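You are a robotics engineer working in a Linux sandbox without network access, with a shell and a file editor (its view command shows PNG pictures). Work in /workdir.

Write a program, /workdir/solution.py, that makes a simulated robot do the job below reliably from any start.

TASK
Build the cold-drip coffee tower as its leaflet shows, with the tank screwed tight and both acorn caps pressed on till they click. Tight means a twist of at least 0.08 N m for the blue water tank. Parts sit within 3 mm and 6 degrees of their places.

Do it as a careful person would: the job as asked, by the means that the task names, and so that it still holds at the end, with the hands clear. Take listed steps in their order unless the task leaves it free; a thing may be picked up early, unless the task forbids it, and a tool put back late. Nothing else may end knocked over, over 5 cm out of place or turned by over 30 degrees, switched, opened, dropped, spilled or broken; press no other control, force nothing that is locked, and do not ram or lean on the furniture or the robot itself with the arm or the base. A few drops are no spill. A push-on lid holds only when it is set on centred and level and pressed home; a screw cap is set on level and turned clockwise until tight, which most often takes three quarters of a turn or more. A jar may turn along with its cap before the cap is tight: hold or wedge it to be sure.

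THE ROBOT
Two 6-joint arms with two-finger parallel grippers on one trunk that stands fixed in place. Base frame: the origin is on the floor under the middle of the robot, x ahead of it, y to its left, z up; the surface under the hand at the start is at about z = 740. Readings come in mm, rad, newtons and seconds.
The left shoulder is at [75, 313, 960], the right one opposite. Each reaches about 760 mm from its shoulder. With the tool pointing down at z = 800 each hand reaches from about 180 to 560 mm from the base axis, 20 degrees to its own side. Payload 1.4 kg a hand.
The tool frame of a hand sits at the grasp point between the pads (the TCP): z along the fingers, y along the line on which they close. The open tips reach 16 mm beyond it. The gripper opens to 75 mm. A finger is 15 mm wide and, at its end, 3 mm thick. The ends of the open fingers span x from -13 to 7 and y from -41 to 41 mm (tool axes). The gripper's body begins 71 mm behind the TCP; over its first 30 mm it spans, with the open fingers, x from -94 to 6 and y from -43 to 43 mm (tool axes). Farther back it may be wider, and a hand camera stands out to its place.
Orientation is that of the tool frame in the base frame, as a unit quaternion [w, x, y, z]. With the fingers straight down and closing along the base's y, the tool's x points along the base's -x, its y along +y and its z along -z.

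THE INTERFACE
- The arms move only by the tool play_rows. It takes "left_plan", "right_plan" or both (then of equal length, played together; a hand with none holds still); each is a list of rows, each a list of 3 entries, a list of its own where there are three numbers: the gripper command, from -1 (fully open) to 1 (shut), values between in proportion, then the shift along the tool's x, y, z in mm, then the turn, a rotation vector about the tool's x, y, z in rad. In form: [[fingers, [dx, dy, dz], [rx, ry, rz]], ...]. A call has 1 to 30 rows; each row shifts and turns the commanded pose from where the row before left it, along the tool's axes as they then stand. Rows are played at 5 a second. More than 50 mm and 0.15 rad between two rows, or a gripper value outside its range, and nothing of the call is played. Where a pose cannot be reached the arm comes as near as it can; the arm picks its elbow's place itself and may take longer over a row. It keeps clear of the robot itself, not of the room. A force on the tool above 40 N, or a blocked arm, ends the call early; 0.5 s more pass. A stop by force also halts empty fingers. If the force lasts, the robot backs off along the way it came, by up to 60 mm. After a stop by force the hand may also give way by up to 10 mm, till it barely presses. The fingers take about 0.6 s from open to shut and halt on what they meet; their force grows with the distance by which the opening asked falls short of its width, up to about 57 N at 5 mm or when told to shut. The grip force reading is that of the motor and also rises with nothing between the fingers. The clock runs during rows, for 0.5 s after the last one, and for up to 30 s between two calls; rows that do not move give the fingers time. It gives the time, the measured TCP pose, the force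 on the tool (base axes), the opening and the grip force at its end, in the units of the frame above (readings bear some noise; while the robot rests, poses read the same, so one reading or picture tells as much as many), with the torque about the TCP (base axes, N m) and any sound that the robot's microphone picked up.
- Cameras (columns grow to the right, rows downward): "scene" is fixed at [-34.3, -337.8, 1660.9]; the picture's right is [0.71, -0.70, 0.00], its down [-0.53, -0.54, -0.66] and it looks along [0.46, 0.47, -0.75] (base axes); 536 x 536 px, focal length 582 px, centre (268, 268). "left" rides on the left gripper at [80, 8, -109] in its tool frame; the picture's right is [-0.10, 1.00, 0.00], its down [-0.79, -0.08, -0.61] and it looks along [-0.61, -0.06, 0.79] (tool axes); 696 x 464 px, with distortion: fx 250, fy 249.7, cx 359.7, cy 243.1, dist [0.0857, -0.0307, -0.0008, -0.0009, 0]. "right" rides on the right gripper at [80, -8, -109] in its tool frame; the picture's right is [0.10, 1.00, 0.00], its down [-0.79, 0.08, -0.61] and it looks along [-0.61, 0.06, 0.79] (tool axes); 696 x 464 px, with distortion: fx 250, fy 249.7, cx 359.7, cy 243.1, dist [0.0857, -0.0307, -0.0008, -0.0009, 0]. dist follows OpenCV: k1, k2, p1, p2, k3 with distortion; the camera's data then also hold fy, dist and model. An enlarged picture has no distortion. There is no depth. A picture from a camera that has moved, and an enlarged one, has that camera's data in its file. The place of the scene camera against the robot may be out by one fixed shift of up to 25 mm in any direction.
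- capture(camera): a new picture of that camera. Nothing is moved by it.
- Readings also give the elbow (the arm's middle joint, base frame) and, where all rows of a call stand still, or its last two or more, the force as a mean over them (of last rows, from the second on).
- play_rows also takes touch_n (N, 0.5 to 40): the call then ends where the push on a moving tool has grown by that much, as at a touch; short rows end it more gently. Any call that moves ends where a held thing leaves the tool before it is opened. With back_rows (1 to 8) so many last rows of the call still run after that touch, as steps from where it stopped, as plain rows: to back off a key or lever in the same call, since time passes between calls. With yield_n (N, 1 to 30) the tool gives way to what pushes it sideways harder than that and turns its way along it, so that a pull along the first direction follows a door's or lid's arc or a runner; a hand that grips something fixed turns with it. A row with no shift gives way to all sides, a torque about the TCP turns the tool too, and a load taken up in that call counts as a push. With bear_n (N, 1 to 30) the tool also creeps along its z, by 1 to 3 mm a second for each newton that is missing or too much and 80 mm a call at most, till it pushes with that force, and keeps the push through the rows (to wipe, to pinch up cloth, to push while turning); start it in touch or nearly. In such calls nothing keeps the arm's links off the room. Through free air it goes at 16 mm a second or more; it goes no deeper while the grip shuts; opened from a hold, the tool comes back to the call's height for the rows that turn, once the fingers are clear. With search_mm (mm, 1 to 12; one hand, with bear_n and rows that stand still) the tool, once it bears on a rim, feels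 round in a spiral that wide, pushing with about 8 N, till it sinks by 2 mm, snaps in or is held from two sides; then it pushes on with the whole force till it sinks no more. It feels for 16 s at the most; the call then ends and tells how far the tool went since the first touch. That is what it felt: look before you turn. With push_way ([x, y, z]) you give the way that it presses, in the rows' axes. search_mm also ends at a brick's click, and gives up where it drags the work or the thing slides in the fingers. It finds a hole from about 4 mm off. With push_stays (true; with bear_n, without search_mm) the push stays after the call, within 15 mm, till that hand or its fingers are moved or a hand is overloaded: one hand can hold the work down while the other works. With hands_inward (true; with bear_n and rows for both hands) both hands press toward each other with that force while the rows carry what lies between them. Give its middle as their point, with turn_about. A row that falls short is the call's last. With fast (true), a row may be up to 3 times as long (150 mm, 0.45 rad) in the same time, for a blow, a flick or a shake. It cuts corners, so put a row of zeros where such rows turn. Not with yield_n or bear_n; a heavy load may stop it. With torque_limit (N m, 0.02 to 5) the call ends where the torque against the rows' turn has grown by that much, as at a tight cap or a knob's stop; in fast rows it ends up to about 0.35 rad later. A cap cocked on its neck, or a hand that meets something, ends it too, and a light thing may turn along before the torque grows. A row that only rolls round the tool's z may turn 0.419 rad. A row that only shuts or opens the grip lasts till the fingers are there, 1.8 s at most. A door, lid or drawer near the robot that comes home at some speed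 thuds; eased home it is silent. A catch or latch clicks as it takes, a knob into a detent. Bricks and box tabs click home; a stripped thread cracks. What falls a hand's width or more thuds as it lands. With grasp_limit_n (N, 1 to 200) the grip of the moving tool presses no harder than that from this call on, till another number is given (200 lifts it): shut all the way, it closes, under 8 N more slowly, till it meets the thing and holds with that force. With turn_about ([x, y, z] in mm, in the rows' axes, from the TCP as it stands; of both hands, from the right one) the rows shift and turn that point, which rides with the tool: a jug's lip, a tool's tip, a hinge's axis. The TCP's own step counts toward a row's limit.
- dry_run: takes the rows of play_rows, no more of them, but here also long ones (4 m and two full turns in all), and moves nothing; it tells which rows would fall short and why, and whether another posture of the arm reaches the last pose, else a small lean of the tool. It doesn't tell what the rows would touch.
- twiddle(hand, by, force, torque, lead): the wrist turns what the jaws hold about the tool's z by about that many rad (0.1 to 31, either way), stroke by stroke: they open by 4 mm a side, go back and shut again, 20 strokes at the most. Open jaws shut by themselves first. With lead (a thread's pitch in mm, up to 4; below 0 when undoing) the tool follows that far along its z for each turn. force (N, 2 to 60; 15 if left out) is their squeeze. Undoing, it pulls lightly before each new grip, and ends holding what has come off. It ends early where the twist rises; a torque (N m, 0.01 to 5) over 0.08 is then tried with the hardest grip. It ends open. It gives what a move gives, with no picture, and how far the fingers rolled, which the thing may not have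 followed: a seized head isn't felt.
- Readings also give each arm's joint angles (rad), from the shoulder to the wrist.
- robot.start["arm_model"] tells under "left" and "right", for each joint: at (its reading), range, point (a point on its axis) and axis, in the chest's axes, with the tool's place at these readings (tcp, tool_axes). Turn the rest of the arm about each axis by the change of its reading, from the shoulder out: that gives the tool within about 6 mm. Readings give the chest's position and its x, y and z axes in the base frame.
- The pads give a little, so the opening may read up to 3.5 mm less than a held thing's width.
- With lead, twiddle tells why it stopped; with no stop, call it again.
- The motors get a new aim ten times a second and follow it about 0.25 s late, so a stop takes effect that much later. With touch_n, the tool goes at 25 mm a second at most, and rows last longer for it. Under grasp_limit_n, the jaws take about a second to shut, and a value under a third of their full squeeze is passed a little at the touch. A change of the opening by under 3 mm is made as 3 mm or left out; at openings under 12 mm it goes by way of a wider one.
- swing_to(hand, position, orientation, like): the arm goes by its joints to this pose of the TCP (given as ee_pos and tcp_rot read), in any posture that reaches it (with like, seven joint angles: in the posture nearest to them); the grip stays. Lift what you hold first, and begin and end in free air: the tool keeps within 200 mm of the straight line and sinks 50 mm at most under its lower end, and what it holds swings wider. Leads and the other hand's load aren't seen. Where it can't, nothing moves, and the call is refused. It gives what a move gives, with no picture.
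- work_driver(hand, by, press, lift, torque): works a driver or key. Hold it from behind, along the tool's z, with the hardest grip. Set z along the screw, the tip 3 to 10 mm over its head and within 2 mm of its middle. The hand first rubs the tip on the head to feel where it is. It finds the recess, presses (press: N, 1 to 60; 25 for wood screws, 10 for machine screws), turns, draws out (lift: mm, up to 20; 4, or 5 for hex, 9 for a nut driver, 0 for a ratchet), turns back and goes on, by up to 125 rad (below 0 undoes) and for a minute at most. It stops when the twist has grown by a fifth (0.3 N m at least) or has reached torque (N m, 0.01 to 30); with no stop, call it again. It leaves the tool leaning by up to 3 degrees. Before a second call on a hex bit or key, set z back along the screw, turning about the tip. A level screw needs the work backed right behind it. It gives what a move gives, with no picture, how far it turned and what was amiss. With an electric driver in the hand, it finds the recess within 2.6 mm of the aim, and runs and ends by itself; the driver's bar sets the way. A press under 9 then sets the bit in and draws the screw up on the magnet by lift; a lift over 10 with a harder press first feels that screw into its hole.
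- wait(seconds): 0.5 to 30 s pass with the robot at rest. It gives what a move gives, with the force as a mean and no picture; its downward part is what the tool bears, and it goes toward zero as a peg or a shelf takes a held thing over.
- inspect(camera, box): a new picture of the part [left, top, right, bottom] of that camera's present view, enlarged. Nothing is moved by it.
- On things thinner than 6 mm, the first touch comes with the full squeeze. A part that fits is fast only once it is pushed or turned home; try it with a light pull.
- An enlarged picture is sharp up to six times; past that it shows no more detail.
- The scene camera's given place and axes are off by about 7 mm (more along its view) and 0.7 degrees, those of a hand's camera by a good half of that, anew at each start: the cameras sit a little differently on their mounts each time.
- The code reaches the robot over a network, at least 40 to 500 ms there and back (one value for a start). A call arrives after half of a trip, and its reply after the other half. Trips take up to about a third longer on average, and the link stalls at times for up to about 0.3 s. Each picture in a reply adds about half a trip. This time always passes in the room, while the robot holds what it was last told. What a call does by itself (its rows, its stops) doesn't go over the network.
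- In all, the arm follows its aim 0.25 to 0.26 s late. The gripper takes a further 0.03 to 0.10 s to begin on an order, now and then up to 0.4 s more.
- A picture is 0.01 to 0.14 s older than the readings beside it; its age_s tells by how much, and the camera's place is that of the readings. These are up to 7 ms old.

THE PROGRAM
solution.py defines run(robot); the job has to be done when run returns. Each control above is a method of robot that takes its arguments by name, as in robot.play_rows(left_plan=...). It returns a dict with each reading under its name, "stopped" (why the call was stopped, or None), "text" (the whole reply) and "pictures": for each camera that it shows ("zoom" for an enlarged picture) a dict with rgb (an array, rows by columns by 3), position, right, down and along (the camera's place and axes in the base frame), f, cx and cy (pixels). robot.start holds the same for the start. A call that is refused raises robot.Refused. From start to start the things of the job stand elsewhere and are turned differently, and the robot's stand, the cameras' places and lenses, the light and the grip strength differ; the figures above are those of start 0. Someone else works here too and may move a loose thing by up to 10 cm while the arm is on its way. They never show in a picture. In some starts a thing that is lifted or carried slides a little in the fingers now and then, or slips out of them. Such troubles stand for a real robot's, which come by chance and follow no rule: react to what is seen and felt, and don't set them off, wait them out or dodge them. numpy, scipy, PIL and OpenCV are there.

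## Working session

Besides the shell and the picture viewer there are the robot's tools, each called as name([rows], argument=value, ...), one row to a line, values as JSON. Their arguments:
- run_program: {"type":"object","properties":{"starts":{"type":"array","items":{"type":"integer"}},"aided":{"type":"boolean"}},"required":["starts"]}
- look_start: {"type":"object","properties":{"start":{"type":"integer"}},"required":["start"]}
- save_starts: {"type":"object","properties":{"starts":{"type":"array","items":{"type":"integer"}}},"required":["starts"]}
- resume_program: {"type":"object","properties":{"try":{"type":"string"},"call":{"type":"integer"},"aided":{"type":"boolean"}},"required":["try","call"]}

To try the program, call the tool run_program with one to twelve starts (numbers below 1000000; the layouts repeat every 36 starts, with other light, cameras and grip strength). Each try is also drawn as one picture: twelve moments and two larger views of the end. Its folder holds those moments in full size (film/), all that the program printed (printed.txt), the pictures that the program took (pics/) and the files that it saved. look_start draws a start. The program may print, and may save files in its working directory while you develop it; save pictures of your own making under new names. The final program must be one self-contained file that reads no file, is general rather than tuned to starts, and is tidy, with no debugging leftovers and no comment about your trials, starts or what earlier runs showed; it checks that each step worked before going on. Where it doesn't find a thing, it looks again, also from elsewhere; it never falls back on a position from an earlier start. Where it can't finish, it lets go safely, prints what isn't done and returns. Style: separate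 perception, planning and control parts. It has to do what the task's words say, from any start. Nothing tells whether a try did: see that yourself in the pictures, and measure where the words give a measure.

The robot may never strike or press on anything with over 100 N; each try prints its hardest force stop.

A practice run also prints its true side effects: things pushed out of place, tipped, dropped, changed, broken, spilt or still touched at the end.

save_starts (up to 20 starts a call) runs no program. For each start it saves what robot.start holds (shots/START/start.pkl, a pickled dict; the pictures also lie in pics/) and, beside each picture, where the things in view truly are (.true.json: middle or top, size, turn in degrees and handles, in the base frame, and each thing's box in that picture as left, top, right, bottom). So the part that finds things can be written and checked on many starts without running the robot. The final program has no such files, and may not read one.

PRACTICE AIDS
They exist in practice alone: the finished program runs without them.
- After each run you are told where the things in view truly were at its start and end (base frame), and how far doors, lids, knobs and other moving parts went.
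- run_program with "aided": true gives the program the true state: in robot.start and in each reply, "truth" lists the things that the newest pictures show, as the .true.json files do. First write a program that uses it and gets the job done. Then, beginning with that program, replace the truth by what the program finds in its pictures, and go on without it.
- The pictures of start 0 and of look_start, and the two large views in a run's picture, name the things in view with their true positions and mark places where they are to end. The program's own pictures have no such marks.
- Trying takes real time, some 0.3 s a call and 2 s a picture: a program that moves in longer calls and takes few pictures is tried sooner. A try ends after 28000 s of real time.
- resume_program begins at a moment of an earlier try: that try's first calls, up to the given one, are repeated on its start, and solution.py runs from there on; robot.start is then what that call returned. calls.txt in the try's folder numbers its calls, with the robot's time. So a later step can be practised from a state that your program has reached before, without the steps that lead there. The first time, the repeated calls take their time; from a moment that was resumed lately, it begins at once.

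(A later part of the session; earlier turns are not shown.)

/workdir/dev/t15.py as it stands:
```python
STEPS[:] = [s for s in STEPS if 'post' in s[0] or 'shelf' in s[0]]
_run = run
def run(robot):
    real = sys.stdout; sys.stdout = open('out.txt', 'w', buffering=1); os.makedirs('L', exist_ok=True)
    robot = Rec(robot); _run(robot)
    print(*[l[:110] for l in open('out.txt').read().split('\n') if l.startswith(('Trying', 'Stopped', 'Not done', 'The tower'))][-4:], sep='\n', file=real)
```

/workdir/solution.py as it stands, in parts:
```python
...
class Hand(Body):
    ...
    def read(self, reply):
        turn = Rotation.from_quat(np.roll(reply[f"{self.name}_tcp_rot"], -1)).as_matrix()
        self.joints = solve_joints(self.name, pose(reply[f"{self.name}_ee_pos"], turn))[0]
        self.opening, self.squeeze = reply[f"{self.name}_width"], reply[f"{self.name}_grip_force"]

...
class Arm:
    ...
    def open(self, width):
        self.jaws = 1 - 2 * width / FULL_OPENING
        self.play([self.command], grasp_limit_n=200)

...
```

```bash
cd /workdir && python3 build.py dev/t15.py && python3 -c "import ast;ast.parse(open('solution.py').read())" && cat src/30_kit.py src/50_planning.py
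```

```text
# ======================================================================================
# The kit and the hands
# ======================================================================================

POST_X = 64.0
PLAY = 0.6
VALVE_PLAY = 4 * DEG  # how far the valve's square turns either way in its hole
VALVE_LIFT = 32.0  # a lift that takes the square well clear of the hole
PITCH = 1.5  # of the tank's thread
JAW_GAP = 7.0
DOME_CENTRE = 11.3
DOME = [(8.45 * np.cos(angle), DOME_CENTRE + 8.45 * np.sin(angle)) for angle in np.arange(0, 90, 15) * DEG]
SHAPES = {
    "base": Plate(179, 99.5, 26, 7.7, [(-POST_X, 6.4, 16, False), (POST_X, 6.4, 16, False), (0, 28.3, 16, False)]),
    "round-hole shelf": Plate(159.5, 57.5, 10, 4.5,
                              [(-POST_X, 5.6, 10, False), (POST_X, 5.6, 10, False), (0, 24.5, 10, False)]),
    "square-hole shelf": Plate(159.5, 47.5, 10, 4.5,
                               [(-POST_X, 5.6, 10, False), (POST_X, 5.6, 10, False), (0, 9.5, 10, True)]),
    "rack": Plate(230, 52, 22, 4.4),
    "block": Plate(160, 55, 40, 4),
    "cork pad": Lathe([(0, 0), (25.9, 0), (27.4, 1.5), (27.4, 7.8), (26.2, 9), (0, 9)], [3]),
    "carafe": Lathe([(0, 0), (24.8, 0), (27.25, 2.6), (27.25, 42), (21, 54), (21, 60), (18.2, 60), (18.2, 54),
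                     (24.45, 41.3), (24.45, 4), (0, 4)], [5, 6], clear=True),
    "funnel": Lathe([(4.9, 0), (16, 0), (17.4, 1.4), (17.4, 8), (23, 8), (23, 20), (4.9, 8)], [5, 6]),
    "two-pin post": Lathe([(0, 0), (3.8, 0), (5, 1.2), (5, 14), (9, 14), (9, 98), (5, 98), (5, 120.8), (3.8, 122),
                           (0, 122)], [5, 7]),
    "collar": Lathe([(21.45, 0), (22.7, 0), (23.9, 1.2), (23.9, 7), (28, 7), (28, 15), (22.55, 15), (21.45, 11.5)],
                    [5, 6]),
    "cup": Lathe([(0, 0), (18.8, 0), (20.8, 2), (20.8, 24), (26, 24), (26, 60), (23.1, 60), (23.1, 27), (18, 27),
                  (18, 4), (0, 4)], [5, 6], clear=True),
    "filter": Lathe([(0, 0), (16.3, 0), (17.3, 1), (17.3, 3), (2.5, 3), (2.5, 36), (6, 36), (6, 49), (5, 50), (0, 50)],
                    [3, 7]),
    "dish": Lathe([(5.9, 0), (21.3, 0), (22.5, 1.3), (22.5, 6), (26, 6), (26, 15), (23.35, 15), (22.2, 8.8), (5.9, 7)],
                  [5, 6, 8]),
    "socket post": Lathe([(0, 0), (9, 0), (9, 86), (5, 86), (5, 103.8), (3.8, 105), (0, 105)], [2, 4]),
    "acorn cap": Lathe([(0, 0), (8.45, 0), *DOME, (0, 19.75)], [2]),
    "valve": Keyed([(0, 0), (1.5, 0), (3.5, 9), (3.5, 31), (14, 31), (14, 46), (9.5, 46), (9.5, 33), (0, 33)],
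                   [5, 6], 8.9, 11, 31),
    "tank": Lathe([(0, 0), (8, 0), (8, 11.5), (26.55, 11.5), (28.05, 14.5), (28.05, 60.7), (25.2, 60.7), (25.2, 14.5),
                   (0, 14.5)], [5, 6], clear=True),
    "lid": Lathe([(0, 0), (23.1, 0), (24.6, 1.5), (24.6, 6), (28, 6), (28, 10), (27, 11), (7, 11), (7, 22.5),
                  (5.5, 24), (0, 24)], [5, 8]),
}

RACKED = [("two-pin post", 90, 8), ("two-pin post", 30, 8), ("socket post", -30, 6), ("socket post", -90, 6)]
TRAY = [cuboid((-58, 58), (-80, 80), (0, 4)), cuboid((-47, -37), (-80, 80), (0, 12)), cuboid((37, 47), (-80, 80), (0, 12))]
CORK_STAND = Lathe([(0, 0), (25, 0), (25, 12), (0, 12)])


class Part(NamedTuple):
    host: str  # the part of the tower that takes it
    seat: float  # the height of its foot over its host's foot
    width: float  # what it measures between the jaws
    tips: tuple  # heights over its foot at which the fingertips may end, the best first
    squeeze: float
    period: float = 0.0  # the turn that brings it onto itself; 0 if it is round
    rim: float = -np.inf  # the height over its seated foot at which the fingertips would meet the tower
    lead: float = 0.0  # how far it goes into its host before the fit gets close
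    proud: float = 0.0  # how far it may stand above its seat till it is pressed or screwed home
    gap: float = JAW_GAP  # how far each open jaw stands off it
    swing: float = 0.0  # how far the hand has to turn it either way in its seat
    tilts: range = range(10, 81, 5)  # by how many degrees the hand may tilt about the line of its jaws
    leans: tuple = (0, 0)  # for each height of the tips, by how many degrees the hand leans across it
    aside: tuple = (0, 0)  # where it is held, if that is beside its middle, with one finger in its hole

    @property
    def depth(self):
        """How far above its seat it is clear of its host."""
        return SHAPES[self.host].height - self.seat

    @property
    def entry(self):
        """How far above its seat it has to be centred."""
        return self.depth - self.lead


PARTS = {
    "cork pad": Part("base", 10, 54.8, (4.5,), 20, rim=16),
    "carafe": Part("base", 19, 54.5, (24,), 20),
    "funnel": Part("carafe", 52, 46, (10,), 20),
    "two-pin post": Part("base", 12, 18, (68, 76), 30),
    "round-hole shelf": Part("two-pin post", 98, 57.5, (-2, -5, -5, 2), 35, np.pi,
                             tilts=range(-45, 46, 15), leans=(0, 7, 13, 0)),
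    "collar": Part("round-hole shelf", 3, 56, (9.5,), 25, rim=7),
    "cup": Part("collar", -9, 52, (40,), 20),
    "filter": Part("cup", 4, 12, (39,), 20, lead=33, gap=4),
    "dish": Part("cup", 54, 52, (8,), 20, rim=6),
    "socket post": Part("two-pin post", 108, 18, (56, 64), 30),
    "square-hole shelf": Part("socket post", 86, 16.5, (-2, -5, 4, 2), 35, np.pi, gap=4,
                              tilts=range(7, 22, 7), leans=(20, 30, 0, 13), aside=(-2, 16.6)),
    "acorn cap": Part("socket post", 96, 16.9, (4,), 55, rim=0, proud=1.5),
    "valve": Part("square-hole shelf", -21, 28, (34,), 30, np.pi / 2, rim=31, lead=9),
    "tank": Part("valve", 37.5, 56.1, (30,), 35, proud=4.5, swing=(np.pi / 2 + VALVE_PLAY) / 2),
    "lid": Part("tank", 54.7, 14, (13.5,), 25),
}
POSTS = ("two-pin post", "socket post")
PAIRED = (*POSTS, "acorn cap")
BURIED = ("cork pad", "filter")
# The leaflet's steps: each part, and the end of the tower that it goes to (0 for the middle).
BASE, TOP, VALVE, TANK = ("base", 0), ("square-hole shelf", 0), ("valve", 0), ("tank", 0)
STEPS = [(name, end) for name in PARTS for end in ((1, -1) if name in PAIRED else (0,))]

# A finger in tool axes, with y counted outward from its pad.
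FINGER_END = [(7, 0, 16), (7, 3, 16), (-5, 0, 16), (-5, 3, 16), (-19, 0, 0), (-19, 5, 0),
              (7, 0, -11), (7, 7, -11), (-27, 0, -11), (-27, 7, -11)]
FINGER_ROOT = [(7, 0, -11), (7, 7, -11), (-27, 0, -11), (-27, 7, -11), (7, 23.5, -50), (-90, 23.5, -53), (-90, 4, -53),
               (7, 4.5, -66), (7, 23.5, -66), (-93, 4.5, -66), (-93, 23.5, -66)]
FINGERS = {side: [Convex(np.multiply(FINGER_END, [1, side, 1]), 5), Convex(np.multiply(FINGER_ROOT, [1, side, 1]), 11)]
           for side in (-1, 1)}
PALM = [cuboid((-94, 7), (-45, 45), (-92, -62)), cuboid((-76, -12), (-32, 32), (-200, -92), 20),
        cuboid((-12, 80), (-12, 12), (-135, -117))]
LINKS = [cuboid((-45, 310), (-45, 45), (-45, 45), 45), cuboid((-35, 285), (-35, 35), (-35, 70), 30),
         cuboid((-35, 105), (-36, 36), (-40, 40), 25)]
PINCH = np.array([2.0, 0.0, 14.0])
CAMERA_CASE = cuboid((-21, 21), (-17, 17), (-28, -0.5))
# The edges that the left camera sees on its own open gripper; the right one is its mirror image.
GRIPPER_EDGES = [[(7, 40.7, 13.3), (7, 44.7, -9.6)], [(7, -40.6, 13.3), (7, -44.6, -9.6)],
                 [(7, 46.8, -15.3), (7, 60.1, -47.3)], [(7, -46.7, -15.3), (7, -60.1, -47.3)],
                 [(7, 8, -62.4), (7, 25, -62.4)], [(7, 34, -67.3), (7, 57, -67.3)], [(7, -44, -61), (7, -59, -61)]]


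# ======================================================================================
# Planning: grips, postures and paths that keep clear of the scene
# ======================================================================================

STANDOFF, LIFT, HOVER = 55.0, 50.0, 22.0


def backed_off(tool, distance=STANDOFF):
    return tool @ pose((0, 0, -distance))


def open_width(thing):
    return min(PARTS[thing.name].width + 2 * PARTS[thing.name].gap, FULL_OPENING)


def tip_height(name, grip):
    """How high over a part's foot the fingertips end with a grip on it."""
    return min(apply(grip, FINGERS[side][0].skin + (0, side * PARTS[name].width / 2, 0))[:, 2].min() for side in FINGERS)


def drop_height(name, grip):
    """How far above its seat a part has to be let go because the fingers can't follow it."""
    return max(PARTS[name].rim + 1 - tip_height(name, grip), 0.0)


class Station(NamedTuple):
    """A place at which a thing is taken or let go."""
    frame: np.ndarray
    rise: float  # how far the thing goes straight up from there
    period: float = 0.0  # the thing may be turned there by multiples of this; 0 if any turn will do
    in_tower: bool = False
    swing: float = 0.0  # how far the hand has to turn the thing either way there, with the valve in and out of its hole

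    def tools(self, tool, lifted):
        """The poses that the hand takes there, given the one in which it holds the thing lifted by some mm."""
        ends = [turned(tool, angle * UP, self.frame[:3, 3]) for angle in (self.swing, -self.swing) if angle]
        return [tool, shifted(tool, (self.rise - lifted) * UP), backed_off(tool), *ends, *map(backed_off, ends),
                *(shifted(end, (VALVE_LIFT + 6) * UP) for end in ends)]


def standing(thing):
    return Station(thing.pose, LIFT, PARTS[thing.name].period)


class Planner:
    """Plans for one hand in the scene as it stands; bodies to ignore are no obstacles."""
    LEAST_ROOM = 0.05
    WIDE_BERTH, ARM_MARGIN = 25.0, 35.0
    RAISED = np.array([-0.1, 1.35, 0.9])

    def __init__(self, scene, hand, ignore=()):
        self.scene, self.hand = scene, hand
        held = scene.held_by(hand)
        self.load = [apply(inverse(hand.pose) @ thing.pose, thing.shape.skin) for thing in held if thing not in ignore]
        self.obstacles = scene.fixtures + [(thing.shape, thing.pose) for thing in scene.things if thing not in (*held, *ignore)]
        other = scene.hands[OTHER[hand.name]]
        if other not in ignore:
            self.avoid(other)

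    def avoid(self, hand, margin=ARM_MARGIN):
        self.obstacles += [(Padded(shape, margin), frame) for shape, frame in hand.solids()]

    def skin(self, joints, opening=None):
        """Points all over the arm and its load."""
        hand = self.hand.at(joints, opening)
        return np.vstack([apply(frame, shape.skin) for shape, frame in hand.solids()]
                         + [apply(hand.pose, points) for points in self.load])

    def gaps(self, points, extra=()):
        """How far each point is from the nearest obstacle, up to a wide berth."""
        gaps = np.full(len(points), self.WIDE_BERTH)
        low, high = points.min(axis=0), points.max(axis=0)
        for shape, frame in [*self.obstacles, *extra]:
            centre = apply(frame, (shape.low + shape.high) / 2)
            half = np.abs(frame[:3, :3]) @ (shape.high - shape.low) / 2 + self.WIDE_BERTH
            if np.all(centre + half > low) and np.all(centre - half < high):
                near = np.nonzero(np.all(np.abs(points - centre) < half, axis=1))[0]
                gaps[near] = np.minimum(gaps[near], shape.distance(apply(inverse(frame), points[near])))
        return gaps

    def is_roomy(self, joints):
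        return self.gaps(self.skin(joints)).min() >= self.WIDE_BERTH

    def strain(self, tools):
        """What it costs the arm to take all these poses, the more if it has had setbacks in them; infinite if it can't."""
        joints, rooms = zip(*map(self.hand.joints_for, tools))
        if min(rooms) < self.LEAST_ROOM:
            return np.inf
        wrist = 0.6 * (joints[0][4] - np.pi / 2) ** 2 + 0.25 * joints[0][5] ** 2
        setbacks = sum(travel(joints - postures[self.hand.name]).min() < 60 for postures in self.scene.setbacks)
        return 60 * max(0.22 - min(rooms), 0) ** 2 + wrist + 0.2 * setbacks ** 2

    def crowding(self, tool, opening, extra):
        """What it costs that the open hand comes near other things on its way to a pose; infinite if it touches."""
        cost = 0.0
        for distance in (0, STANDOFF / 2, STANDOFF):
            points = self.skin(self.hand.joints_for(backed_off(tool, distance))[0], opening)
            wanted = np.clip(0.13 * (norm(points - apply(tool, PINCH)) - opening / 2), 1.5, 20)
            share = np.min(self.gaps(points, extra) / wanted)
            if share < 0.3:
                return np.inf
            cost = max(cost, 8 * max(1 - share, 0) ** 2)
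        return cost

    def best_turn(self, thing, grip, station):
        """The cost and the tool's pose for the turn of a thing at a station that suits a grip best."""
        lifted = station.in_tower * (drop_height(thing.name, grip) + 1)
        frame = shifted(station.frame, lifted * UP)
        extra = [] if thing.parent is self.hand else [(thing.shape, frame)]
        turns = np.arange(0, 6.28, station.period or 12 * DEG)
        tools = np.array([frame @ pose(turn=angle * UP) @ grip for angle in turns])
        tools = tools[solve_joints(self.hand.name, tools)[1] > -0.15]
        strains = [self.strain(station.tools(tool, lifted)) for tool in tools]
        best = (np.inf, None)
        for index in np.argsort(strains):
            if strains[index] < best[0]:
                cost = strains[index] + self.crowding(tools[index], open_width(thing), extra)
                best = min(best, (cost, tools[index]), key=lambda option: option[0])
        return best

    def best_grip(self, thing, source, destination=None):
        """The tool's pose for taking a thing at one station so that it can be brought to another; None if there is none."""
        best = (np.inf, None)
        for cost, grip in sorted(grips_for(thing.name), key=lambda option: option[0]):
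            if cost < best[0]:
                taking, tool = self.best_turn(thing, grip, source)
                cost += taking
                if destination and cost < best[0]:
                    cost += self.best_turn(thing, grip, destination)[0]
                best = min(best, (cost, tool), key=lambda option: option[0])
        return best[1]

    def free_spots(self, thing):
        """Stations on the table with room around them for a thing, the roomiest and nearest to the left arm first."""
        spots = np.array(list(itertools.product(range(360, 600, 20), range(-140, 640, 20), [TABLE_Z + 8.0])))
        room = np.min([shape.distance(apply(inverse(frame), spots)) for shape, frame in self.obstacles[1:]], axis=0)
        room -= thing.shape.radius
        merits = np.minimum(room, 40) - 0.1 * norm(spots - SHOULDER["left"]) - 0.1 * norm(spots - thing.position)
        return [Station(pose(spots[index] - 8 * UP), LIFT) for index in np.argsort(-merits) if room[index] > 12]

    def hook(self, shelf, pull):
        """The pose in which the shut fingertips reach into a shelf's middle hole to draw it along; None if there is none."""
        best = (np.inf, None)
        for tilt, swing in itertools.product(np.arange(20, 56, 5) * DEG, np.arange(-30, 31, 10) * DEG):
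            tool = tool_pose(shelf.position + 3 * UP, tilt, bearing(self.hand.name, shelf.position) + swing) @ pose((-5, 0, -16))
            cost = self.strain([tool, shifted(tool, 30 * UP), shifted(tool, pull)]) + tilt ** 2
            if cost < best[0]:
                cost += sum(self.crowding(shifted(tool, share * pull), 0, []) for share in (0, 0.5, 1))
                best = min(best, (cost, tool), key=lambda option: option[0])
        return best[1]

    def path(self, goal):
        """The shortest of some ways by raised postures to the goal's joints that keeps its distance."""
        ends = (self.hand.joints, goal)
        tips = [forward(self.hand.name, joints)[:3, 3] for joints in ends]
        slack = [self.gaps(self.skin(joints)).min() for joints in ends]

        @functools.cache
        def margin(first, last):
            least = np.inf
            for joints in np.linspace(first, last, int(travel(np.subtract(last, first)) / 25) + 2):
                tip = forward(self.hand.name, joints)[:3, 3]
                wanted = min(self.WIDE_BERTH, *(0.7 * gap - 1 + 0.15 * norm(tip - end) for gap, end in zip(slack, tips)))
                least = min(least, self.gaps(self.skin(joints)).min() - wanted)
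                if least < -10:
                    break
            return least

        def detours(joints):
            raised = np.r_[joints[0], self.RAISED, joints[4:]]
            return ([joints + share * (raised - joints) for share in (0, 0.25, 0.55, 1)]
                    + [joints - [0, angle, 0, 0, 0, 0] for angle in (0.1, 0.22, 0.4)])

        routes = [[ends[0], first, last, goal] for first, last in itertools.product(*map(detours, ends))]
        best = (-10.0, None)
        for route in sorted(routes, key=lambda route: sum(map(travel, np.diff(route, axis=0)))):
            least = min(margin(tuple(first), tuple(last)) for first, last in zip(route, route[1:]))
            best = max(best, (least, route[1:]), key=lambda option: option[0])
            if least >= 0:
                break
        return best[1]

    def watch_post(self, points, screens, other_eye):
        """The joints from which this hand's camera best sees the points, across the sight of another eye."""
        centre, options = points.mean(axis=0), []
        swings, dips = np.arange(-60, 61, 15) * DEG, np.array([15, 28, 40]) * DEG
        for swing, dip, distance in itertools.product(swings, dips, (270, 340, 430, 510, 600)):
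            heading = bearing(self.hand.name, centre) + swing
            eye = centre - distance * tool_pose(centre, np.pi / 2 - dip, heading)[:3, 2]
            tool = tool_pose(eye, 57 * DEG - dip, heading) @ pose(-self.hand.mount[:3, 3])
            alike = unit(eye - centre) @ unit(other_eye - centre)
            cost = self.strain([tool]) + 3 * alike ** 2 + distance / 300 - dip
            if np.isfinite(cost):
                options.append((cost + 4 * hidden(points, eye, screens).mean(), self.hand.joints_for(tool)[0]))
        options.sort(key=lambda option: option[0])
        return next((joints for _, joints in options if self.is_roomy(joints)), None)


def grips_for(name):
    """Ways to hold a part: what each costs, and the tool's pose in the part's frame.

    The jaws close level, but a board may also be pinched by two opposite edges, with the hand leaning across it.
    """
    part, board = PARTS[name], isinstance(SHAPES[name], Plate)
    sides = (1, -1) if board else (1,)
    headings = np.arange(0, part.period, 15 * DEG) if part.period and not board else [0.0]
    for tilt, side, heading, (rank, tips) in itertools.product(np.multiply(part.tilts, DEG), sides, headings, enumerate(part.tips)):
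        middle = pose((part.aside[0], side * part.aside[1], SHAPES[name].height / 2), (-side * part.leans[rank] * DEG, 0, 0))
        grip = middle @ tool_pose((0, 0, 0), tilt, heading) @ pose(-PINCH)
        yield 1.5 * tilt ** 2 + 0.4 * rank, shifted(grip, (tips - tip_height(name, grip)) * middle[:3, 2] / middle[2, 2])
```

run_program(starts=[21,25,26,28,22,125,112,122,118,108], aided=true)

```text
start 21: the program ran to its end; ended at 415 s after 354 calls; force stops 0; side effects: none; picture: runs/101_start21/film.png
truly, at the start (base frame, mm): tower base middle [553.0, 220.0, 753.0], turned -99.0 degrees; cork pad middle [375.0, 630.0, 756.0], turned -64.0 degrees; small carafe middle [381.0, 487.0, 770.0], turned -78.0 degrees; carafe funnel middle [331.0, 404.0, 750.0], turned -79.0 degrees; two-pin post middle [653.0, 45.0, 809.0], turned -102.0 degrees; two-pin post middle [640.0, -14.0, 809.0], turned -102.0 degrees; round-hole shelf middle [482.0, 495.0, 757.0], turned -82.0 degrees; brass collar middle [371.0, 323.0, 747.0], turned -120.0 degrees; amber brew cup middle [431.0, 214.0, 770.0], turned -103.0 degrees; stemmed filter middle [409.0, 142.0, 765.0], turned -76.0 degrees; drip dish middle [340.0, 74.0, 747.0], turned -86.0 degrees; socket post middle [627.0, -73.0, 798.0], turned -102.0 degrees; socket post middle [614.0, -131.0, 798.0], turned -102.0 degrees; square-hole shelf middle [574.0, 509.0, 757.0], turned -82.0 degrees; drip valve middle [502.0, 47.0, 772.0], turned -86.0 degrees; tank lid middle [465.0, -177.0, 752.0], turned -79.0 degrees
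truly, at the end (base frame, mm): tower base middle [553.0, 220.0, 753.0], turned -99.0 degrees; cork pad middle [375.0, 630.0, 756.0], turned -64.0 degrees; small carafe middle [381.0, 487.0, 770.0], turned -78.0 degrees; carafe funnel middle [331.0, 404.0, 750.0], turned -79.0 degrees; two-pin post middle [563.0, 283.0, 813.0], turned -86.0 degrees; two-pin post middle [543.0, 157.0, 813.0], turned -90.0 degrees; round-hole shelf middle [553.0, 220.0, 855.0], turned -99.0 degrees; brass collar middle [371.0, 323.0, 747.0], turned -120.0 degrees; amber brew cup middle [431.0, 214.0, 770.0], turned -103.0 degrees; stemmed filter middle [409.0, 142.0, 765.0], turned -76.0 degrees; drip dish middle [340.0, 74.0, 747.0], turned -86.0 degrees; socket post middle [563.0, 284.0, 913.0], turned -62.0 degrees; socket post middle [544.0, 157.0, 912.0], turned -39.0 degrees; square-hole shelf middle [554.0, 220.0, 951.0], turned -99.0 degrees; drip valve middle [502.0, 47.0, 772.0], turned -86.0 degrees; tank lid middle [465.0, -177.0, 752.0], turned -79.0 degrees
The tower is built.

start 25: the program ran to its end; ended at 448 s after 356 calls; force stops 0; side effects: none; picture: runs/101_start25/film.png
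truly, at the start (base frame, mm): tower base middle [534.0, 228.0, 753.0], turned -64.0 degrees; cork pad middle [341.0, 604.0, 756.0], turned -105.0 degrees; small carafe middle [392.0, 497.0, 770.0], turned -96.0 degrees; carafe funnel middle [364.0, 403.0, 750.0], turned -109.0 degrees; two-pin post middle [689.0, 16.0, 809.0], turned -89.0 degrees; two-pin post middle [690.0, -44.0, 809.0], turned -89.0 degrees; round-hole shelf middle [494.0, 501.0, 757.0], turned -94.0 degrees; brass collar middle [333.0, 315.0, 747.0], turned -71.0 degrees; amber brew cup middle [391.0, 223.0, 770.0], turned -84.0 degrees; stemmed filter middle [321.0, 163.0, 765.0], turned -79.0 degrees; drip dish middle [377.0, 67.0, 747.0], turned -79.0 degrees; socket post middle [690.0, -104.0, 798.0], turned -89.0 degrees; socket post middle [691.0, -164.0, 798.0], turned -89.0 degrees; square-hole shelf middle [587.0, 494.0, 757.0], turned -94.0 degrees; drip valve middle [497.0, 25.0, 772.0], turned -93.0 degrees; tank lid middle [411.0, -215.0, 752.0], turned -82.0 degrees
truly, at the end (base frame, mm): tower base middle [534.0, 228.0, 753.0], turned -64.0 degrees; cork pad middle [341.0, 604.0, 756.0], turned -105.0 degrees; small carafe middle [392.0, 497.0, 770.0], turned -96.0 degrees; carafe funnel middle [364.0, 403.0, 750.0], turned -109.0 degrees; two-pin post middle [505.0, 286.0, 813.0], turned -62.0 degrees; two-pin post middle [562.0, 170.0, 813.0], turned -28.0 degrees; round-hole shelf middle [534.0, 228.0, 855.0], turned 116.0 degrees; brass collar middle [333.0, 315.0, 747.0], turned -71.0 degrees; amber brew cup middle [391.0, 223.0, 770.0], turned -84.0 degrees; stemmed filter middle [321.0, 163.0, 765.0], turned -79.0 degrees; drip dish middle [377.0, 67.0, 747.0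], turned -79.0 degrees; socket post middle [505.0, 286.0, 912.0], turned -49.0 degrees; socket post middle [562.0, 170.0, 912.0], turned -60.0 degrees; square-hole shelf middle [491.0, 502.0, 757.0], turned -90.0 degrees; drip valve middle [497.0, 25.0, 772.0], turned -93.0 degrees; tank lid middle [411.0, -215.0, 752.0], turned -82.0 degrees
Trying again: the square-hole shelf is out of reach.
Trying again: the square-hole shelf is out of reach.
Stopped: the square-hole shelf is out of reach.
Not done: square-hole shelf.

start 26: the program ran to its end; ended at 802 s after 505 calls; force stops 0; side effects: none; picture: runs/101_start26/film.png
truly, at the start (base frame, mm): tower base middle [566.0, 214.0, 753.0], turned -114.0 degrees; cork pad middle [462.0, 629.0, 756.0], turned -89.0 degrees; small carafe middle [412.0, 501.0, 770.0], turned -87.0 degrees; carafe funnel middle [381.0, 391.0, 750.0], turned -73.0 degrees; two-pin post middle [602.0, 28.0, 809.0], turned -65.0 degrees; two-pin post middle [628.0, -26.0, 809.0], turned -65.0 degrees; round-hole shelf middle [522.0, 493.0, 757.0], turned -89.0 degrees; brass collar middle [384.0, 311.0, 747.0], turned -82.0 degrees; amber brew cup middle [332.0, 211.0, 770.0], turned -82.0 degrees; stemmed filter middle [447.0, 206.0, 765.0], turned -91.0 degrees; drip dish middle [366.0, 73.0, 747.0], turned -90.0 degrees; socket post middle [653.0, -80.0, 798.0], turned -65.0 degrees; socket post middle [679.0, -134.0, 798.0], turned -65.0 degrees; square-hole shelf middle [615.0, 495.0, 757.0], turned -89.0 degrees; drip valve middle [480.0, 18.0, 772.0], turned -77.0 degrees; tank lid middle [514.0, -226.0, 752.0], turned -82.0 degrees
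truly, at the end (base frame, mm): tower base middle [566.0, 214.0, 753.0], turned -114.0 degrees; cork pad middle [462.0, 629.0, 756.0], turned -89.0 degrees; small carafe middle [412.0, 501.0, 770.0], turned -87.0 degrees; carafe funnel middle [381.0, 391.0, 750.0], turned -73.0 degrees; two-pin post middle [592.0, 273.0, 813.0], turned -41.0 degrees; two-pin post middle [540.0, 156.0, 813.0], turned -54.0 degrees; round-hole shelf middle [566.0, 214.0, 855.0], turned -114.0 degrees; brass collar middle [384.0, 311.0, 747.0], turned -82.0 degrees; amber brew cup middle [332.0, 211.0, 770.0], turned -82.0 degrees; stemmed filter middle [447.0, 206.0, 765.0], turned -91.0 degrees; drip dish middle [366.0, 73.0, 747.0], turned -90.0 degrees; socket post middle [592.0, 272.0, 913.0], turned -19.0 degrees; socket post middle [540.0, 157.0, 913.0], turned -41.0 degrees; square-hole shelf middle [625.0, 497.0, 757.0], turned -88.0 degrees; drip valve middle [480.0, 18.0, 772.0], turned -77.0 degrees; tank lid middle [514.0, -226.0, 752.0], turned -82.0 degrees
Trying again: the square-hole shelf isn't where it should be.
Trying again: the square-hole shelf isn't where it should be.
Stopped: the square-hole shelf isn't where it should be.
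Not done: square-hole shelf.

start 28: the program ran to its end; ended at 542 s after 388 calls; force stops 0; side effects: none; picture: runs/101_start28/film.png
truly, at the start (base frame, mm): tower base middle [499.0, 219.0, 753.0], turned -74.0 degrees; cork pad middle [504.0, 633.0, 756.0], turned -94.0 degrees; small carafe middle [327.0, 500.0, 770.0], turned -101.0 degrees; carafe funnel middle [341.0, 373.0, 750.0], turned -64.0 degrees; two-pin post middle [587.0, 39.0, 809.0], turned -84.0 degrees; two-pin post middle [593.0, -20.0, 809.0], turned -84.0 degrees; round-hole shelf middle [496.0, 489.0, 757.0], turned -95.0 degrees; brass collar middle [340.0, 291.0, 747.0], turned -98.0 degrees; amber brew cup middle [352.0, 203.0, 770.0], turned -105.0 degrees; stemmed filter middle [384.0, 129.0, 765.0], turned -80.0 degrees; drip dish middle [390.0, 45.0, 747.0], turned -67.0 degrees; socket post middle [600.0, -80.0, 798.0], turned -84.0 degrees; socket post middle [606.0, -140.0, 798.0], turned -84.0 degrees; square-hole shelf middle [589.0, 482.0, 757.0], turned -95.0 degrees; drip valve middle [513.0, 61.0, 772.0], turned -90.0 degrees; tank lid middle [357.0, -107.0, 752.0], turned -116.0 degrees
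truly, at the end (base frame, mm): tower base middle [499.0, 219.0, 753.0], turned -74.0 degrees; cork pad middle [504.0, 633.0, 756.0], turned -94.0 degrees; small carafe middle [327.0, 500.0, 770.0], turned -101.0 degrees; carafe funnel middle [341.0, 373.0, 750.0], turned -64.0 degrees; two-pin post middle [482.0, 281.0, 813.0], turned -61.0 degrees; two-pin post middle [517.0, 157.0, 813.0], turned -62.0 degrees; round-hole shelf middle [499.0, 219.0, 855.0], turned 106.0 degrees; brass collar middle [340.0, 291.0, 747.0], turned -98.0 degrees; amber brew cup middle [352.0, 203.0, 770.0], turned -105.0 degrees; stemmed filter middle [384.0, 129.0, 765.0], turned -80.0 degrees; drip dish middle [390.0, 45.0, 747.0], turned -67.0 degrees; socket post middle [482.0, 280.0, 913.0], turned -50.0 degrees; socket post middle [517.0, 158.0, 913.0], turned -90.0 degrees; square-hole shelf middle [485.0, 491.0, 757.0], turned -94.0 degrees; drip valve middle [513.0, 61.0, 772.0], turned -90.0 degrees; tank lid middle [357.0, -107.0, 752.0], turned -116.0 degrees
Trying again: the square-hole shelf is out of reach.
Trying again: the square-hole shelf is out of reach.
Stopped: the square-hole shelf is out of reach.
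Not done: square-hole shelf.

start 22: the program ran to its end; ended at 887 s after 661 calls; force stops 0; side effects: none; picture: runs/101_start22/film.png
truly, at the start (base frame, mm): tower base middle [567.0, 197.0, 753.0], turned -81.0 degrees; cork pad middle [360.0, 628.0, 756.0], turned -63.0 degrees; small carafe middle [335.0, 494.0, 770.0], turned -66.0 degrees; carafe funnel middle [460.0, 346.0, 750.0], turned -71.0 degrees; two-pin post middle [680.0, 17.0, 809.0], turned -84.0 degrees; two-pin post middle [687.0, -43.0, 809.0], turned -84.0 degrees; round-hole shelf middle [482.0, 490.0, 757.0], turned -80.0 degrees; brass collar middle [382.0, 302.0, 747.0], turned -79.0 degrees; amber brew cup middle [349.0, 215.0, 770.0], turned -86.0 degrees; stemmed filter middle [428.0, 207.0, 765.0], turned -95.0 degrees; drip dish middle [368.0, 43.0, 747.0], turned -116.0 degrees; socket post middle [694.0, -103.0, 798.0], turned -84.0 degrees; socket post middle [701.0, -162.0, 798.0], turned -84.0 degrees; square-hole shelf middle [574.0, 506.0, 757.0], turned -80.0 degrees; drip valve middle [479.0, 6.0, 772.0], turned -77.0 degrees; tank lid middle [358.0, -103.0, 752.0], turned -60.0 degrees
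truly, at the end (base frame, mm): tower base middle [567.0, 197.0, 753.0], turned -81.0 degrees; cork pad middle [360.0, 628.0, 756.0], turned -63.0 degrees; small carafe middle [335.0, 494.0, 770.0], turned -66.0 degrees; carafe funnel middle [460.0, 346.0, 750.0], turned -71.0 degrees; two-pin post middle [557.0, 260.0, 813.0], turned -70.0 degrees; two-pin post middle [577.0, 133.0, 813.0], turned -47.0 degrees; round-hole shelf middle [567.0, 196.0, 855.0], turned -81.0 degrees; brass collar middle [382.0, 302.0, 747.0], turned -79.0 degrees; amber brew cup middle [349.0, 215.0, 770.0], turned -86.0 degrees; stemmed filter middle [428.0, 207.0, 765.0], turned -95.0 degrees; drip dish middle [368.0, 43.0, 747.0], turned -116.0 degrees; socket post middle [558.0, 260.0, 913.0], turned -63.0 degrees; socket post middle [577.0, 133.0, 913.0], turned -60.0 degrees; square-hole shelf middle [593.0, 501.0, 757.0], turned -81.0 degrees; drip valve middle [479.0, 6.0, 772.0], turned -77.0 degrees; tank lid middle [358.0, -103.0, 752.0], turned -60.0 degrees
Trying again: the square-hole shelf isn't where it should be.
Trying again: the square-hole shelf isn't where it should be.
Stopped: the square-hole shelf isn't where it should be.
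Not done: square-hole shelf.

start 125: the program ran to its end; ended at 480 s after 317 calls; force stops 0; side effects: none; picture: runs/101_start125/film.png
truly, at the start (base frame, mm): tower base middle [552.0, 209.0, 753.0], turned -73.0 degrees; cork pad middle [428.0, 612.0, 756.0], turned -80.0 degrees; small carafe middle [421.0, 496.0, 770.0], turned -73.0 degrees; carafe funnel middle [453.0, 409.0, 750.0], turned -67.0 degrees; two-pin post middle [671.0, 154.0, 809.0], turned -84.0 degrees; two-pin post middle [677.0, 94.0, 809.0], turned -84.0 degrees; round-hole shelf middle [602.0, 418.0, 757.0], turned -73.0 degrees; brass collar middle [428.0, 320.0, 747.0], turned -86.0 degrees; amber brew cup middle [428.0, 209.0, 770.0], turned -87.0 degrees; stemmed filter middle [412.0, 119.0, 765.0], turned -94.0 degrees; drip dish middle [427.0, 38.0, 747.0], turned -83.0 degrees; socket post middle [683.0, 34.0, 798.0], turned -84.0 degrees; socket post middle [690.0, -26.0, 798.0], turned -84.0 degrees; square-hole shelf middle [691.0, 445.0, 757.0], turned -73.0 degrees; drip valve middle [546.0, 40.0, 772.0], turned -109.0 degrees; tank lid middle [506.0, -183.0, 752.0], turned -53.0 degrees
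truly, at the end (base frame, mm): tower base middle [552.0, 209.0, 753.0], turned -73.0 degrees; cork pad middle [428.0, 612.0, 756.0], turned -80.0 degrees; small carafe middle [421.0, 496.0, 770.0], turned -73.0 degrees; carafe funnel middle [453.0, 409.0, 750.0], turned -67.0 degrees; two-pin post middle [533.0, 270.0, 813.0], turned -74.0 degrees; two-pin post middle [571.0, 148.0, 813.0], turned -72.0 degrees; round-hole shelf middle [552.0, 209.0, 855.0], turned -73.0 degrees; brass collar middle [428.0, 320.0, 747.0], turned -86.0 degrees; amber brew cup middle [428.0, 209.0, 770.0], turned -87.0 degrees; stemmed filter middle [412.0, 119.0, 765.0], turned -94.0 degrees; drip dish middle [427.0, 38.0, 747.0], turned -83.0 degrees; socket post middle [533.0, 270.0, 913.0], turned -59.0 degrees; socket post middle [571.0, 148.0, 913.0], turned -86.0 degrees; square-hole shelf middle [553.0, 208.0, 951.0], turned -73.0 degrees; drip valve middle [546.0, 40.0, 772.0], turned -109.0 degrees; tank lid middle [506.0, -183.0, 752.0], turned -53.0 degrees
The tower is built.

start 112: the program ran to its end; ended at 528 s after 388 calls; force stops 0; side effects: none; picture: runs/101_start112/film.png
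truly, at the start (base frame, mm): tower base middle [548.0, 220.0, 753.0], turned -74.0 degrees; cork pad middle [417.0, 631.0, 756.0], turned -73.0 degrees; small carafe middle [385.0, 510.0, 770.0], turned -91.0 degrees; carafe funnel middle [459.0, 420.0, 750.0], turned -58.0 degrees; two-pin post middle [751.0, 21.0, 809.0], turned -109.0 degrees; two-pin post middle [732.0, -36.0, 809.0], turned -109.0 degrees; round-hole shelf middle [547.0, 471.0, 757.0], turned -85.0 degrees; brass collar middle [406.0, 336.0, 747.0], turned -94.0 degrees; amber brew cup middle [422.0, 246.0, 770.0], turned -60.0 degrees; stemmed filter middle [388.0, 176.0, 765.0], turned -92.0 degrees; drip dish middle [438.0, 42.0, 747.0], turned -75.0 degrees; socket post middle [713.0, -93.0, 798.0], turned -109.0 degrees; socket post middle [693.0, -150.0, 798.0], turned -109.0 degrees; square-hole shelf middle [639.0, 479.0, 757.0], turned -85.0 degrees; drip valve middle [515.0, 30.0, 772.0], turned -88.0 degrees; tank lid middle [408.0, -87.0, 752.0], turned -128.0 degrees
truly, at the end (base frame, mm): tower base middle [548.0, 220.0, 753.0], turned -74.0 degrees; cork pad middle [417.0, 631.0, 756.0], turned -73.0 degrees; small carafe middle [385.0, 510.0, 770.0], turned -91.0 degrees; carafe funnel middle [459.0, 420.0, 750.0], turned -58.0 degrees; two-pin post middle [530.0, 282.0, 813.0], turned -85.0 degrees; two-pin post middle [566.0, 158.0, 813.0], turned -50.0 degrees; round-hole shelf middle [548.0, 220.0, 855.0], turned 106.0 degrees; brass collar middle [406.0, 336.0, 747.0], turned -94.0 degrees; amber brew cup middle [422.0, 246.0, 770.0], turned -60.0 degrees; stemmed filter middle [388.0, 176.0, 765.0], turned -92.0 degrees; drip dish middle [438.0, 42.0, 747.0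], turned -75.0 degrees; socket post middle [530.0, 282.0, 913.0], turned -83.0 degrees; socket post middle [566.0, 159.0, 913.0], turned -74.0 degrees; square-hole shelf middle [548.0, 220.0, 951.0], turned -74.0 degrees; drip valve middle [515.0, 30.0, 772.0], turned -88.0 degrees; tank lid middle [408.0, -87.0, 752.0], turned -128.0 degrees
Trying again: the square-hole shelf isn't where it should be.
The tower is built.

start 122: the program ran to its end; ended at 822 s after 581 calls; force stops 0; side effects: none; picture: runs/101_start122/film.png
truly, at the start (base frame, mm): tower base middle [546.0, 242.0, 753.0], turned -119.0 degrees; cork pad middle [389.0, 606.0, 756.0], turned -113.0 degrees; small carafe middle [378.0, 509.0, 770.0], turned -104.0 degrees; carafe funnel middle [364.0, 405.0, 750.0], turned -113.0 degrees; two-pin post middle [729.0, 15.0, 809.0], turned -118.0 degrees; two-pin post middle [701.0, -38.0, 809.0], turned -118.0 degrees; round-hole shelf middle [543.0, 511.0, 757.0], turned -112.0 degrees; brass collar middle [388.0, 302.0, 747.0], turned -88.0 degrees; amber brew cup middle [346.0, 208.0, 770.0], turned -67.0 degrees; stemmed filter middle [393.0, 138.0, 765.0], turned -87.0 degrees; drip dish middle [333.0, 50.0, 747.0], turned -72.0 degrees; socket post middle [673.0, -92.0, 798.0], turned -118.0 degrees; socket post middle [645.0, -145.0, 798.0], turned -118.0 degrees; square-hole shelf middle [629.0, 476.0, 757.0], turned -112.0 degrees; drip valve middle [494.0, 58.0, 772.0], turned -81.0 degrees; tank lid middle [528.0, -168.0, 752.0], turned -130.0 degrees
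truly, at the end (base frame, mm): tower base middle [546.0, 242.0, 753.0], turned -119.0 degrees; cork pad middle [389.0, 606.0, 756.0], turned -113.0 degrees; small carafe middle [378.0, 509.0, 770.0], turned -104.0 degrees; carafe funnel middle [364.0, 405.0, 750.0], turned -113.0 degrees; two-pin post middle [515.0, 186.0, 813.0], turned -134.0 degrees; two-pin post middle [576.0, 298.0, 813.0], turned -82.0 degrees; round-hole shelf middle [545.0, 242.0, 855.0], turned -119.0 degrees; brass collar middle [388.0, 302.0, 747.0], turned -88.0 degrees; amber brew cup middle [346.0, 208.0, 770.0], turned -67.0 degrees; stemmed filter middle [393.0, 138.0, 765.0], turned -87.0 degrees; drip dish middle [333.0, 50.0, 747.0], turned -72.0 degrees; socket post middle [677.0, -78.0, 798.0], turned -107.0 degrees; socket post middle [650.0, -132.0, 798.0], turned -115.0 degrees; square-hole shelf middle [629.0, 476.0, 757.0], turned -112.0 degrees; drip valve middle [494.0, 58.0, 772.0], turned -81.0 degrees; tank lid middle [528.0, -168.0, 752.0], turned -130.0 degrees
Trying again: not found: socket post.
Trying again: not found: socket post.
Stopped: not found: socket post.
Not done: socket post, socket post, square-hole shelf.

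start 118: the program ran to its end; ended at 544 s after 428 calls; force stops 0; side effects: none; picture: runs/101_start118/film.png
truly, at the start (base frame, mm): tower base middle [532.0, 225.0, 753.0], turned -88.0 degrees; cork pad middle [411.0, 633.0, 756.0], turned -62.0 degrees; small carafe middle [422.0, 485.0, 770.0], turned -53.0 degrees; carafe funnel middle [489.0, 388.0, 750.0], turned -69.0 degrees; two-pin post middle [607.0, -15.0, 809.0], turned -81.0 degrees; two-pin post middle [616.0, -74.0, 809.0], turned -81.0 degrees; round-hole shelf middle [529.0, 519.0, 757.0], turned -88.0 degrees; brass collar middle [398.0, 329.0, 747.0], turned -86.0 degrees; amber brew cup middle [411.0, 244.0, 770.0], turned -86.0 degrees; stemmed filter middle [341.0, 163.0, 765.0], turned -59.0 degrees; drip dish middle [340.0, 70.0, 747.0], turned -101.0 degrees; socket post middle [625.0, -133.0, 798.0], turned -81.0 degrees; socket post middle [634.0, -193.0, 798.0], turned -81.0 degrees; square-hole shelf middle [622.0, 523.0, 757.0], turned -88.0 degrees; drip valve middle [498.0, 76.0, 772.0], turned -97.0 degrees; tank lid middle [402.0, -140.0, 752.0], turned -103.0 degrees
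truly, at the end (base frame, mm): tower base middle [532.0, 225.0, 753.0], turned -88.0 degrees; cork pad middle [411.0, 633.0, 756.0], turned -62.0 degrees; small carafe middle [422.0, 485.0, 770.0], turned -53.0 degrees; carafe funnel middle [489.0, 388.0, 750.0], turned -69.0 degrees; two-pin post middle [530.0, 290.0, 813.0], turned -54.0 degrees; two-pin post middle [535.0, 162.0, 813.0], turned -35.0 degrees; round-hole shelf middle [533.0, 225.0, 855.0], turned -88.0 degrees; brass collar middle [398.0, 329.0, 747.0], turned -86.0 degrees; amber brew cup middle [411.0, 244.0, 770.0], turned -86.0 degrees; stemmed filter middle [341.0, 163.0, 765.0], turned -59.0 degrees; drip dish middle [340.0, 70.0, 747.0], turned -101.0 degrees; socket post middle [530.0, 290.0, 913.0], turned -39.0 degrees; socket post middle [535.0, 162.0, 913.0], turned -52.0 degrees; square-hole shelf middle [639.0, 500.0, 757.0], turned -92.0 degrees; drip valve middle [498.0, 76.0, 772.0], turned -97.0 degrees; tank lid middle [402.0, -140.0, 752.0], turned -103.0 degrees
Trying again: the square-hole shelf isn't where it should be.
Trying again: the square-hole shelf isn't where it should be.
Stopped: the square-hole shelf isn't where it should be.
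Not done: square-hole shelf.

start 108: the program ran to its end; ended at 1856 s after 1284 calls; force stops 0; side effects: none; picture: runs/101_start108/film.png
truly, at the start (base frame, mm): tower base middle [522.0, 222.0, 753.0], turned -66.0 degrees; cork pad middle [419.0, 594.0, 756.0], turned -96.0 degrees; small carafe middle [368.0, 492.0, 770.0], turned -67.0 degrees; carafe funnel middle [342.0, 392.0, 750.0], turned -96.0 degrees; two-pin post middle [631.0, 4.0, 809.0], turned -111.0 degrees; two-pin post middle [609.0, -52.0, 809.0], turned -111.0 degrees; round-hole shelf middle [485.0, 425.0, 757.0], turned -89.0 degrees; brass collar middle [362.0, 315.0, 747.0], turned -90.0 degrees; amber brew cup middle [352.0, 217.0, 770.0], turned -115.0 degrees; stemmed filter middle [356.0, 147.0, 765.0], turned -86.0 degrees; drip dish middle [349.0, 64.0, 747.0], turned -58.0 degrees; socket post middle [587.0, -108.0, 798.0], turned -111.0 degrees; socket post middle [565.0, -164.0, 798.0], turned -111.0 degrees; square-hole shelf middle [578.0, 427.0, 757.0], turned -89.0 degrees; drip valve middle [459.0, 65.0, 772.0], turned -81.0 degrees; tank lid middle [383.0, -138.0, 752.0], turned -125.0 degrees
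truly, at the end (base frame, mm): tower base middle [523.0, 222.0, 753.0], turned -66.0 degrees; cork pad middle [419.0, 594.0, 756.0], turned -96.0 degrees; small carafe middle [368.0, 492.0, 770.0], turned -67.0 degrees; carafe funnel middle [342.0, 392.0, 750.0], turned -96.0 degrees; two-pin post middle [497.0, 280.0, 813.0], turned -90.0 degrees; two-pin post middle [550.0, 163.0, 813.0], turned -98.0 degrees; round-hole shelf middle [524.0, 222.0, 855.0], turned 114.0 degrees; brass collar middle [362.0, 315.0, 747.0], turned -90.0 degrees; amber brew cup middle [352.0, 217.0, 770.0], turned -115.0 degrees; stemmed filter middle [356.0, 147.0, 765.0], turned -86.0 degrees; drip dish middle [349.0, 64.0, 747.0], turned -58.0 degrees; socket post middle [497.0, 280.0, 913.0], turned -53.0 degrees; socket post middle [550.0, 164.0, 912.0], turned -98.0 degrees; square-hole shelf middle [524.0, 222.0, 951.0], turned -66.0 degrees; drip valve middle [459.0, 65.0, 772.0], turned -81.0 degrees; tank lid middle [383.0, -138.0, 752.0], turned -125.0 degrees
Trying again: the square-hole shelf doesn't go in.
Trying again: the square-hole shelf can't be put in as it was held.
Trying again: the square-hole shelf isn't where it should be.
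The tower is built.
```

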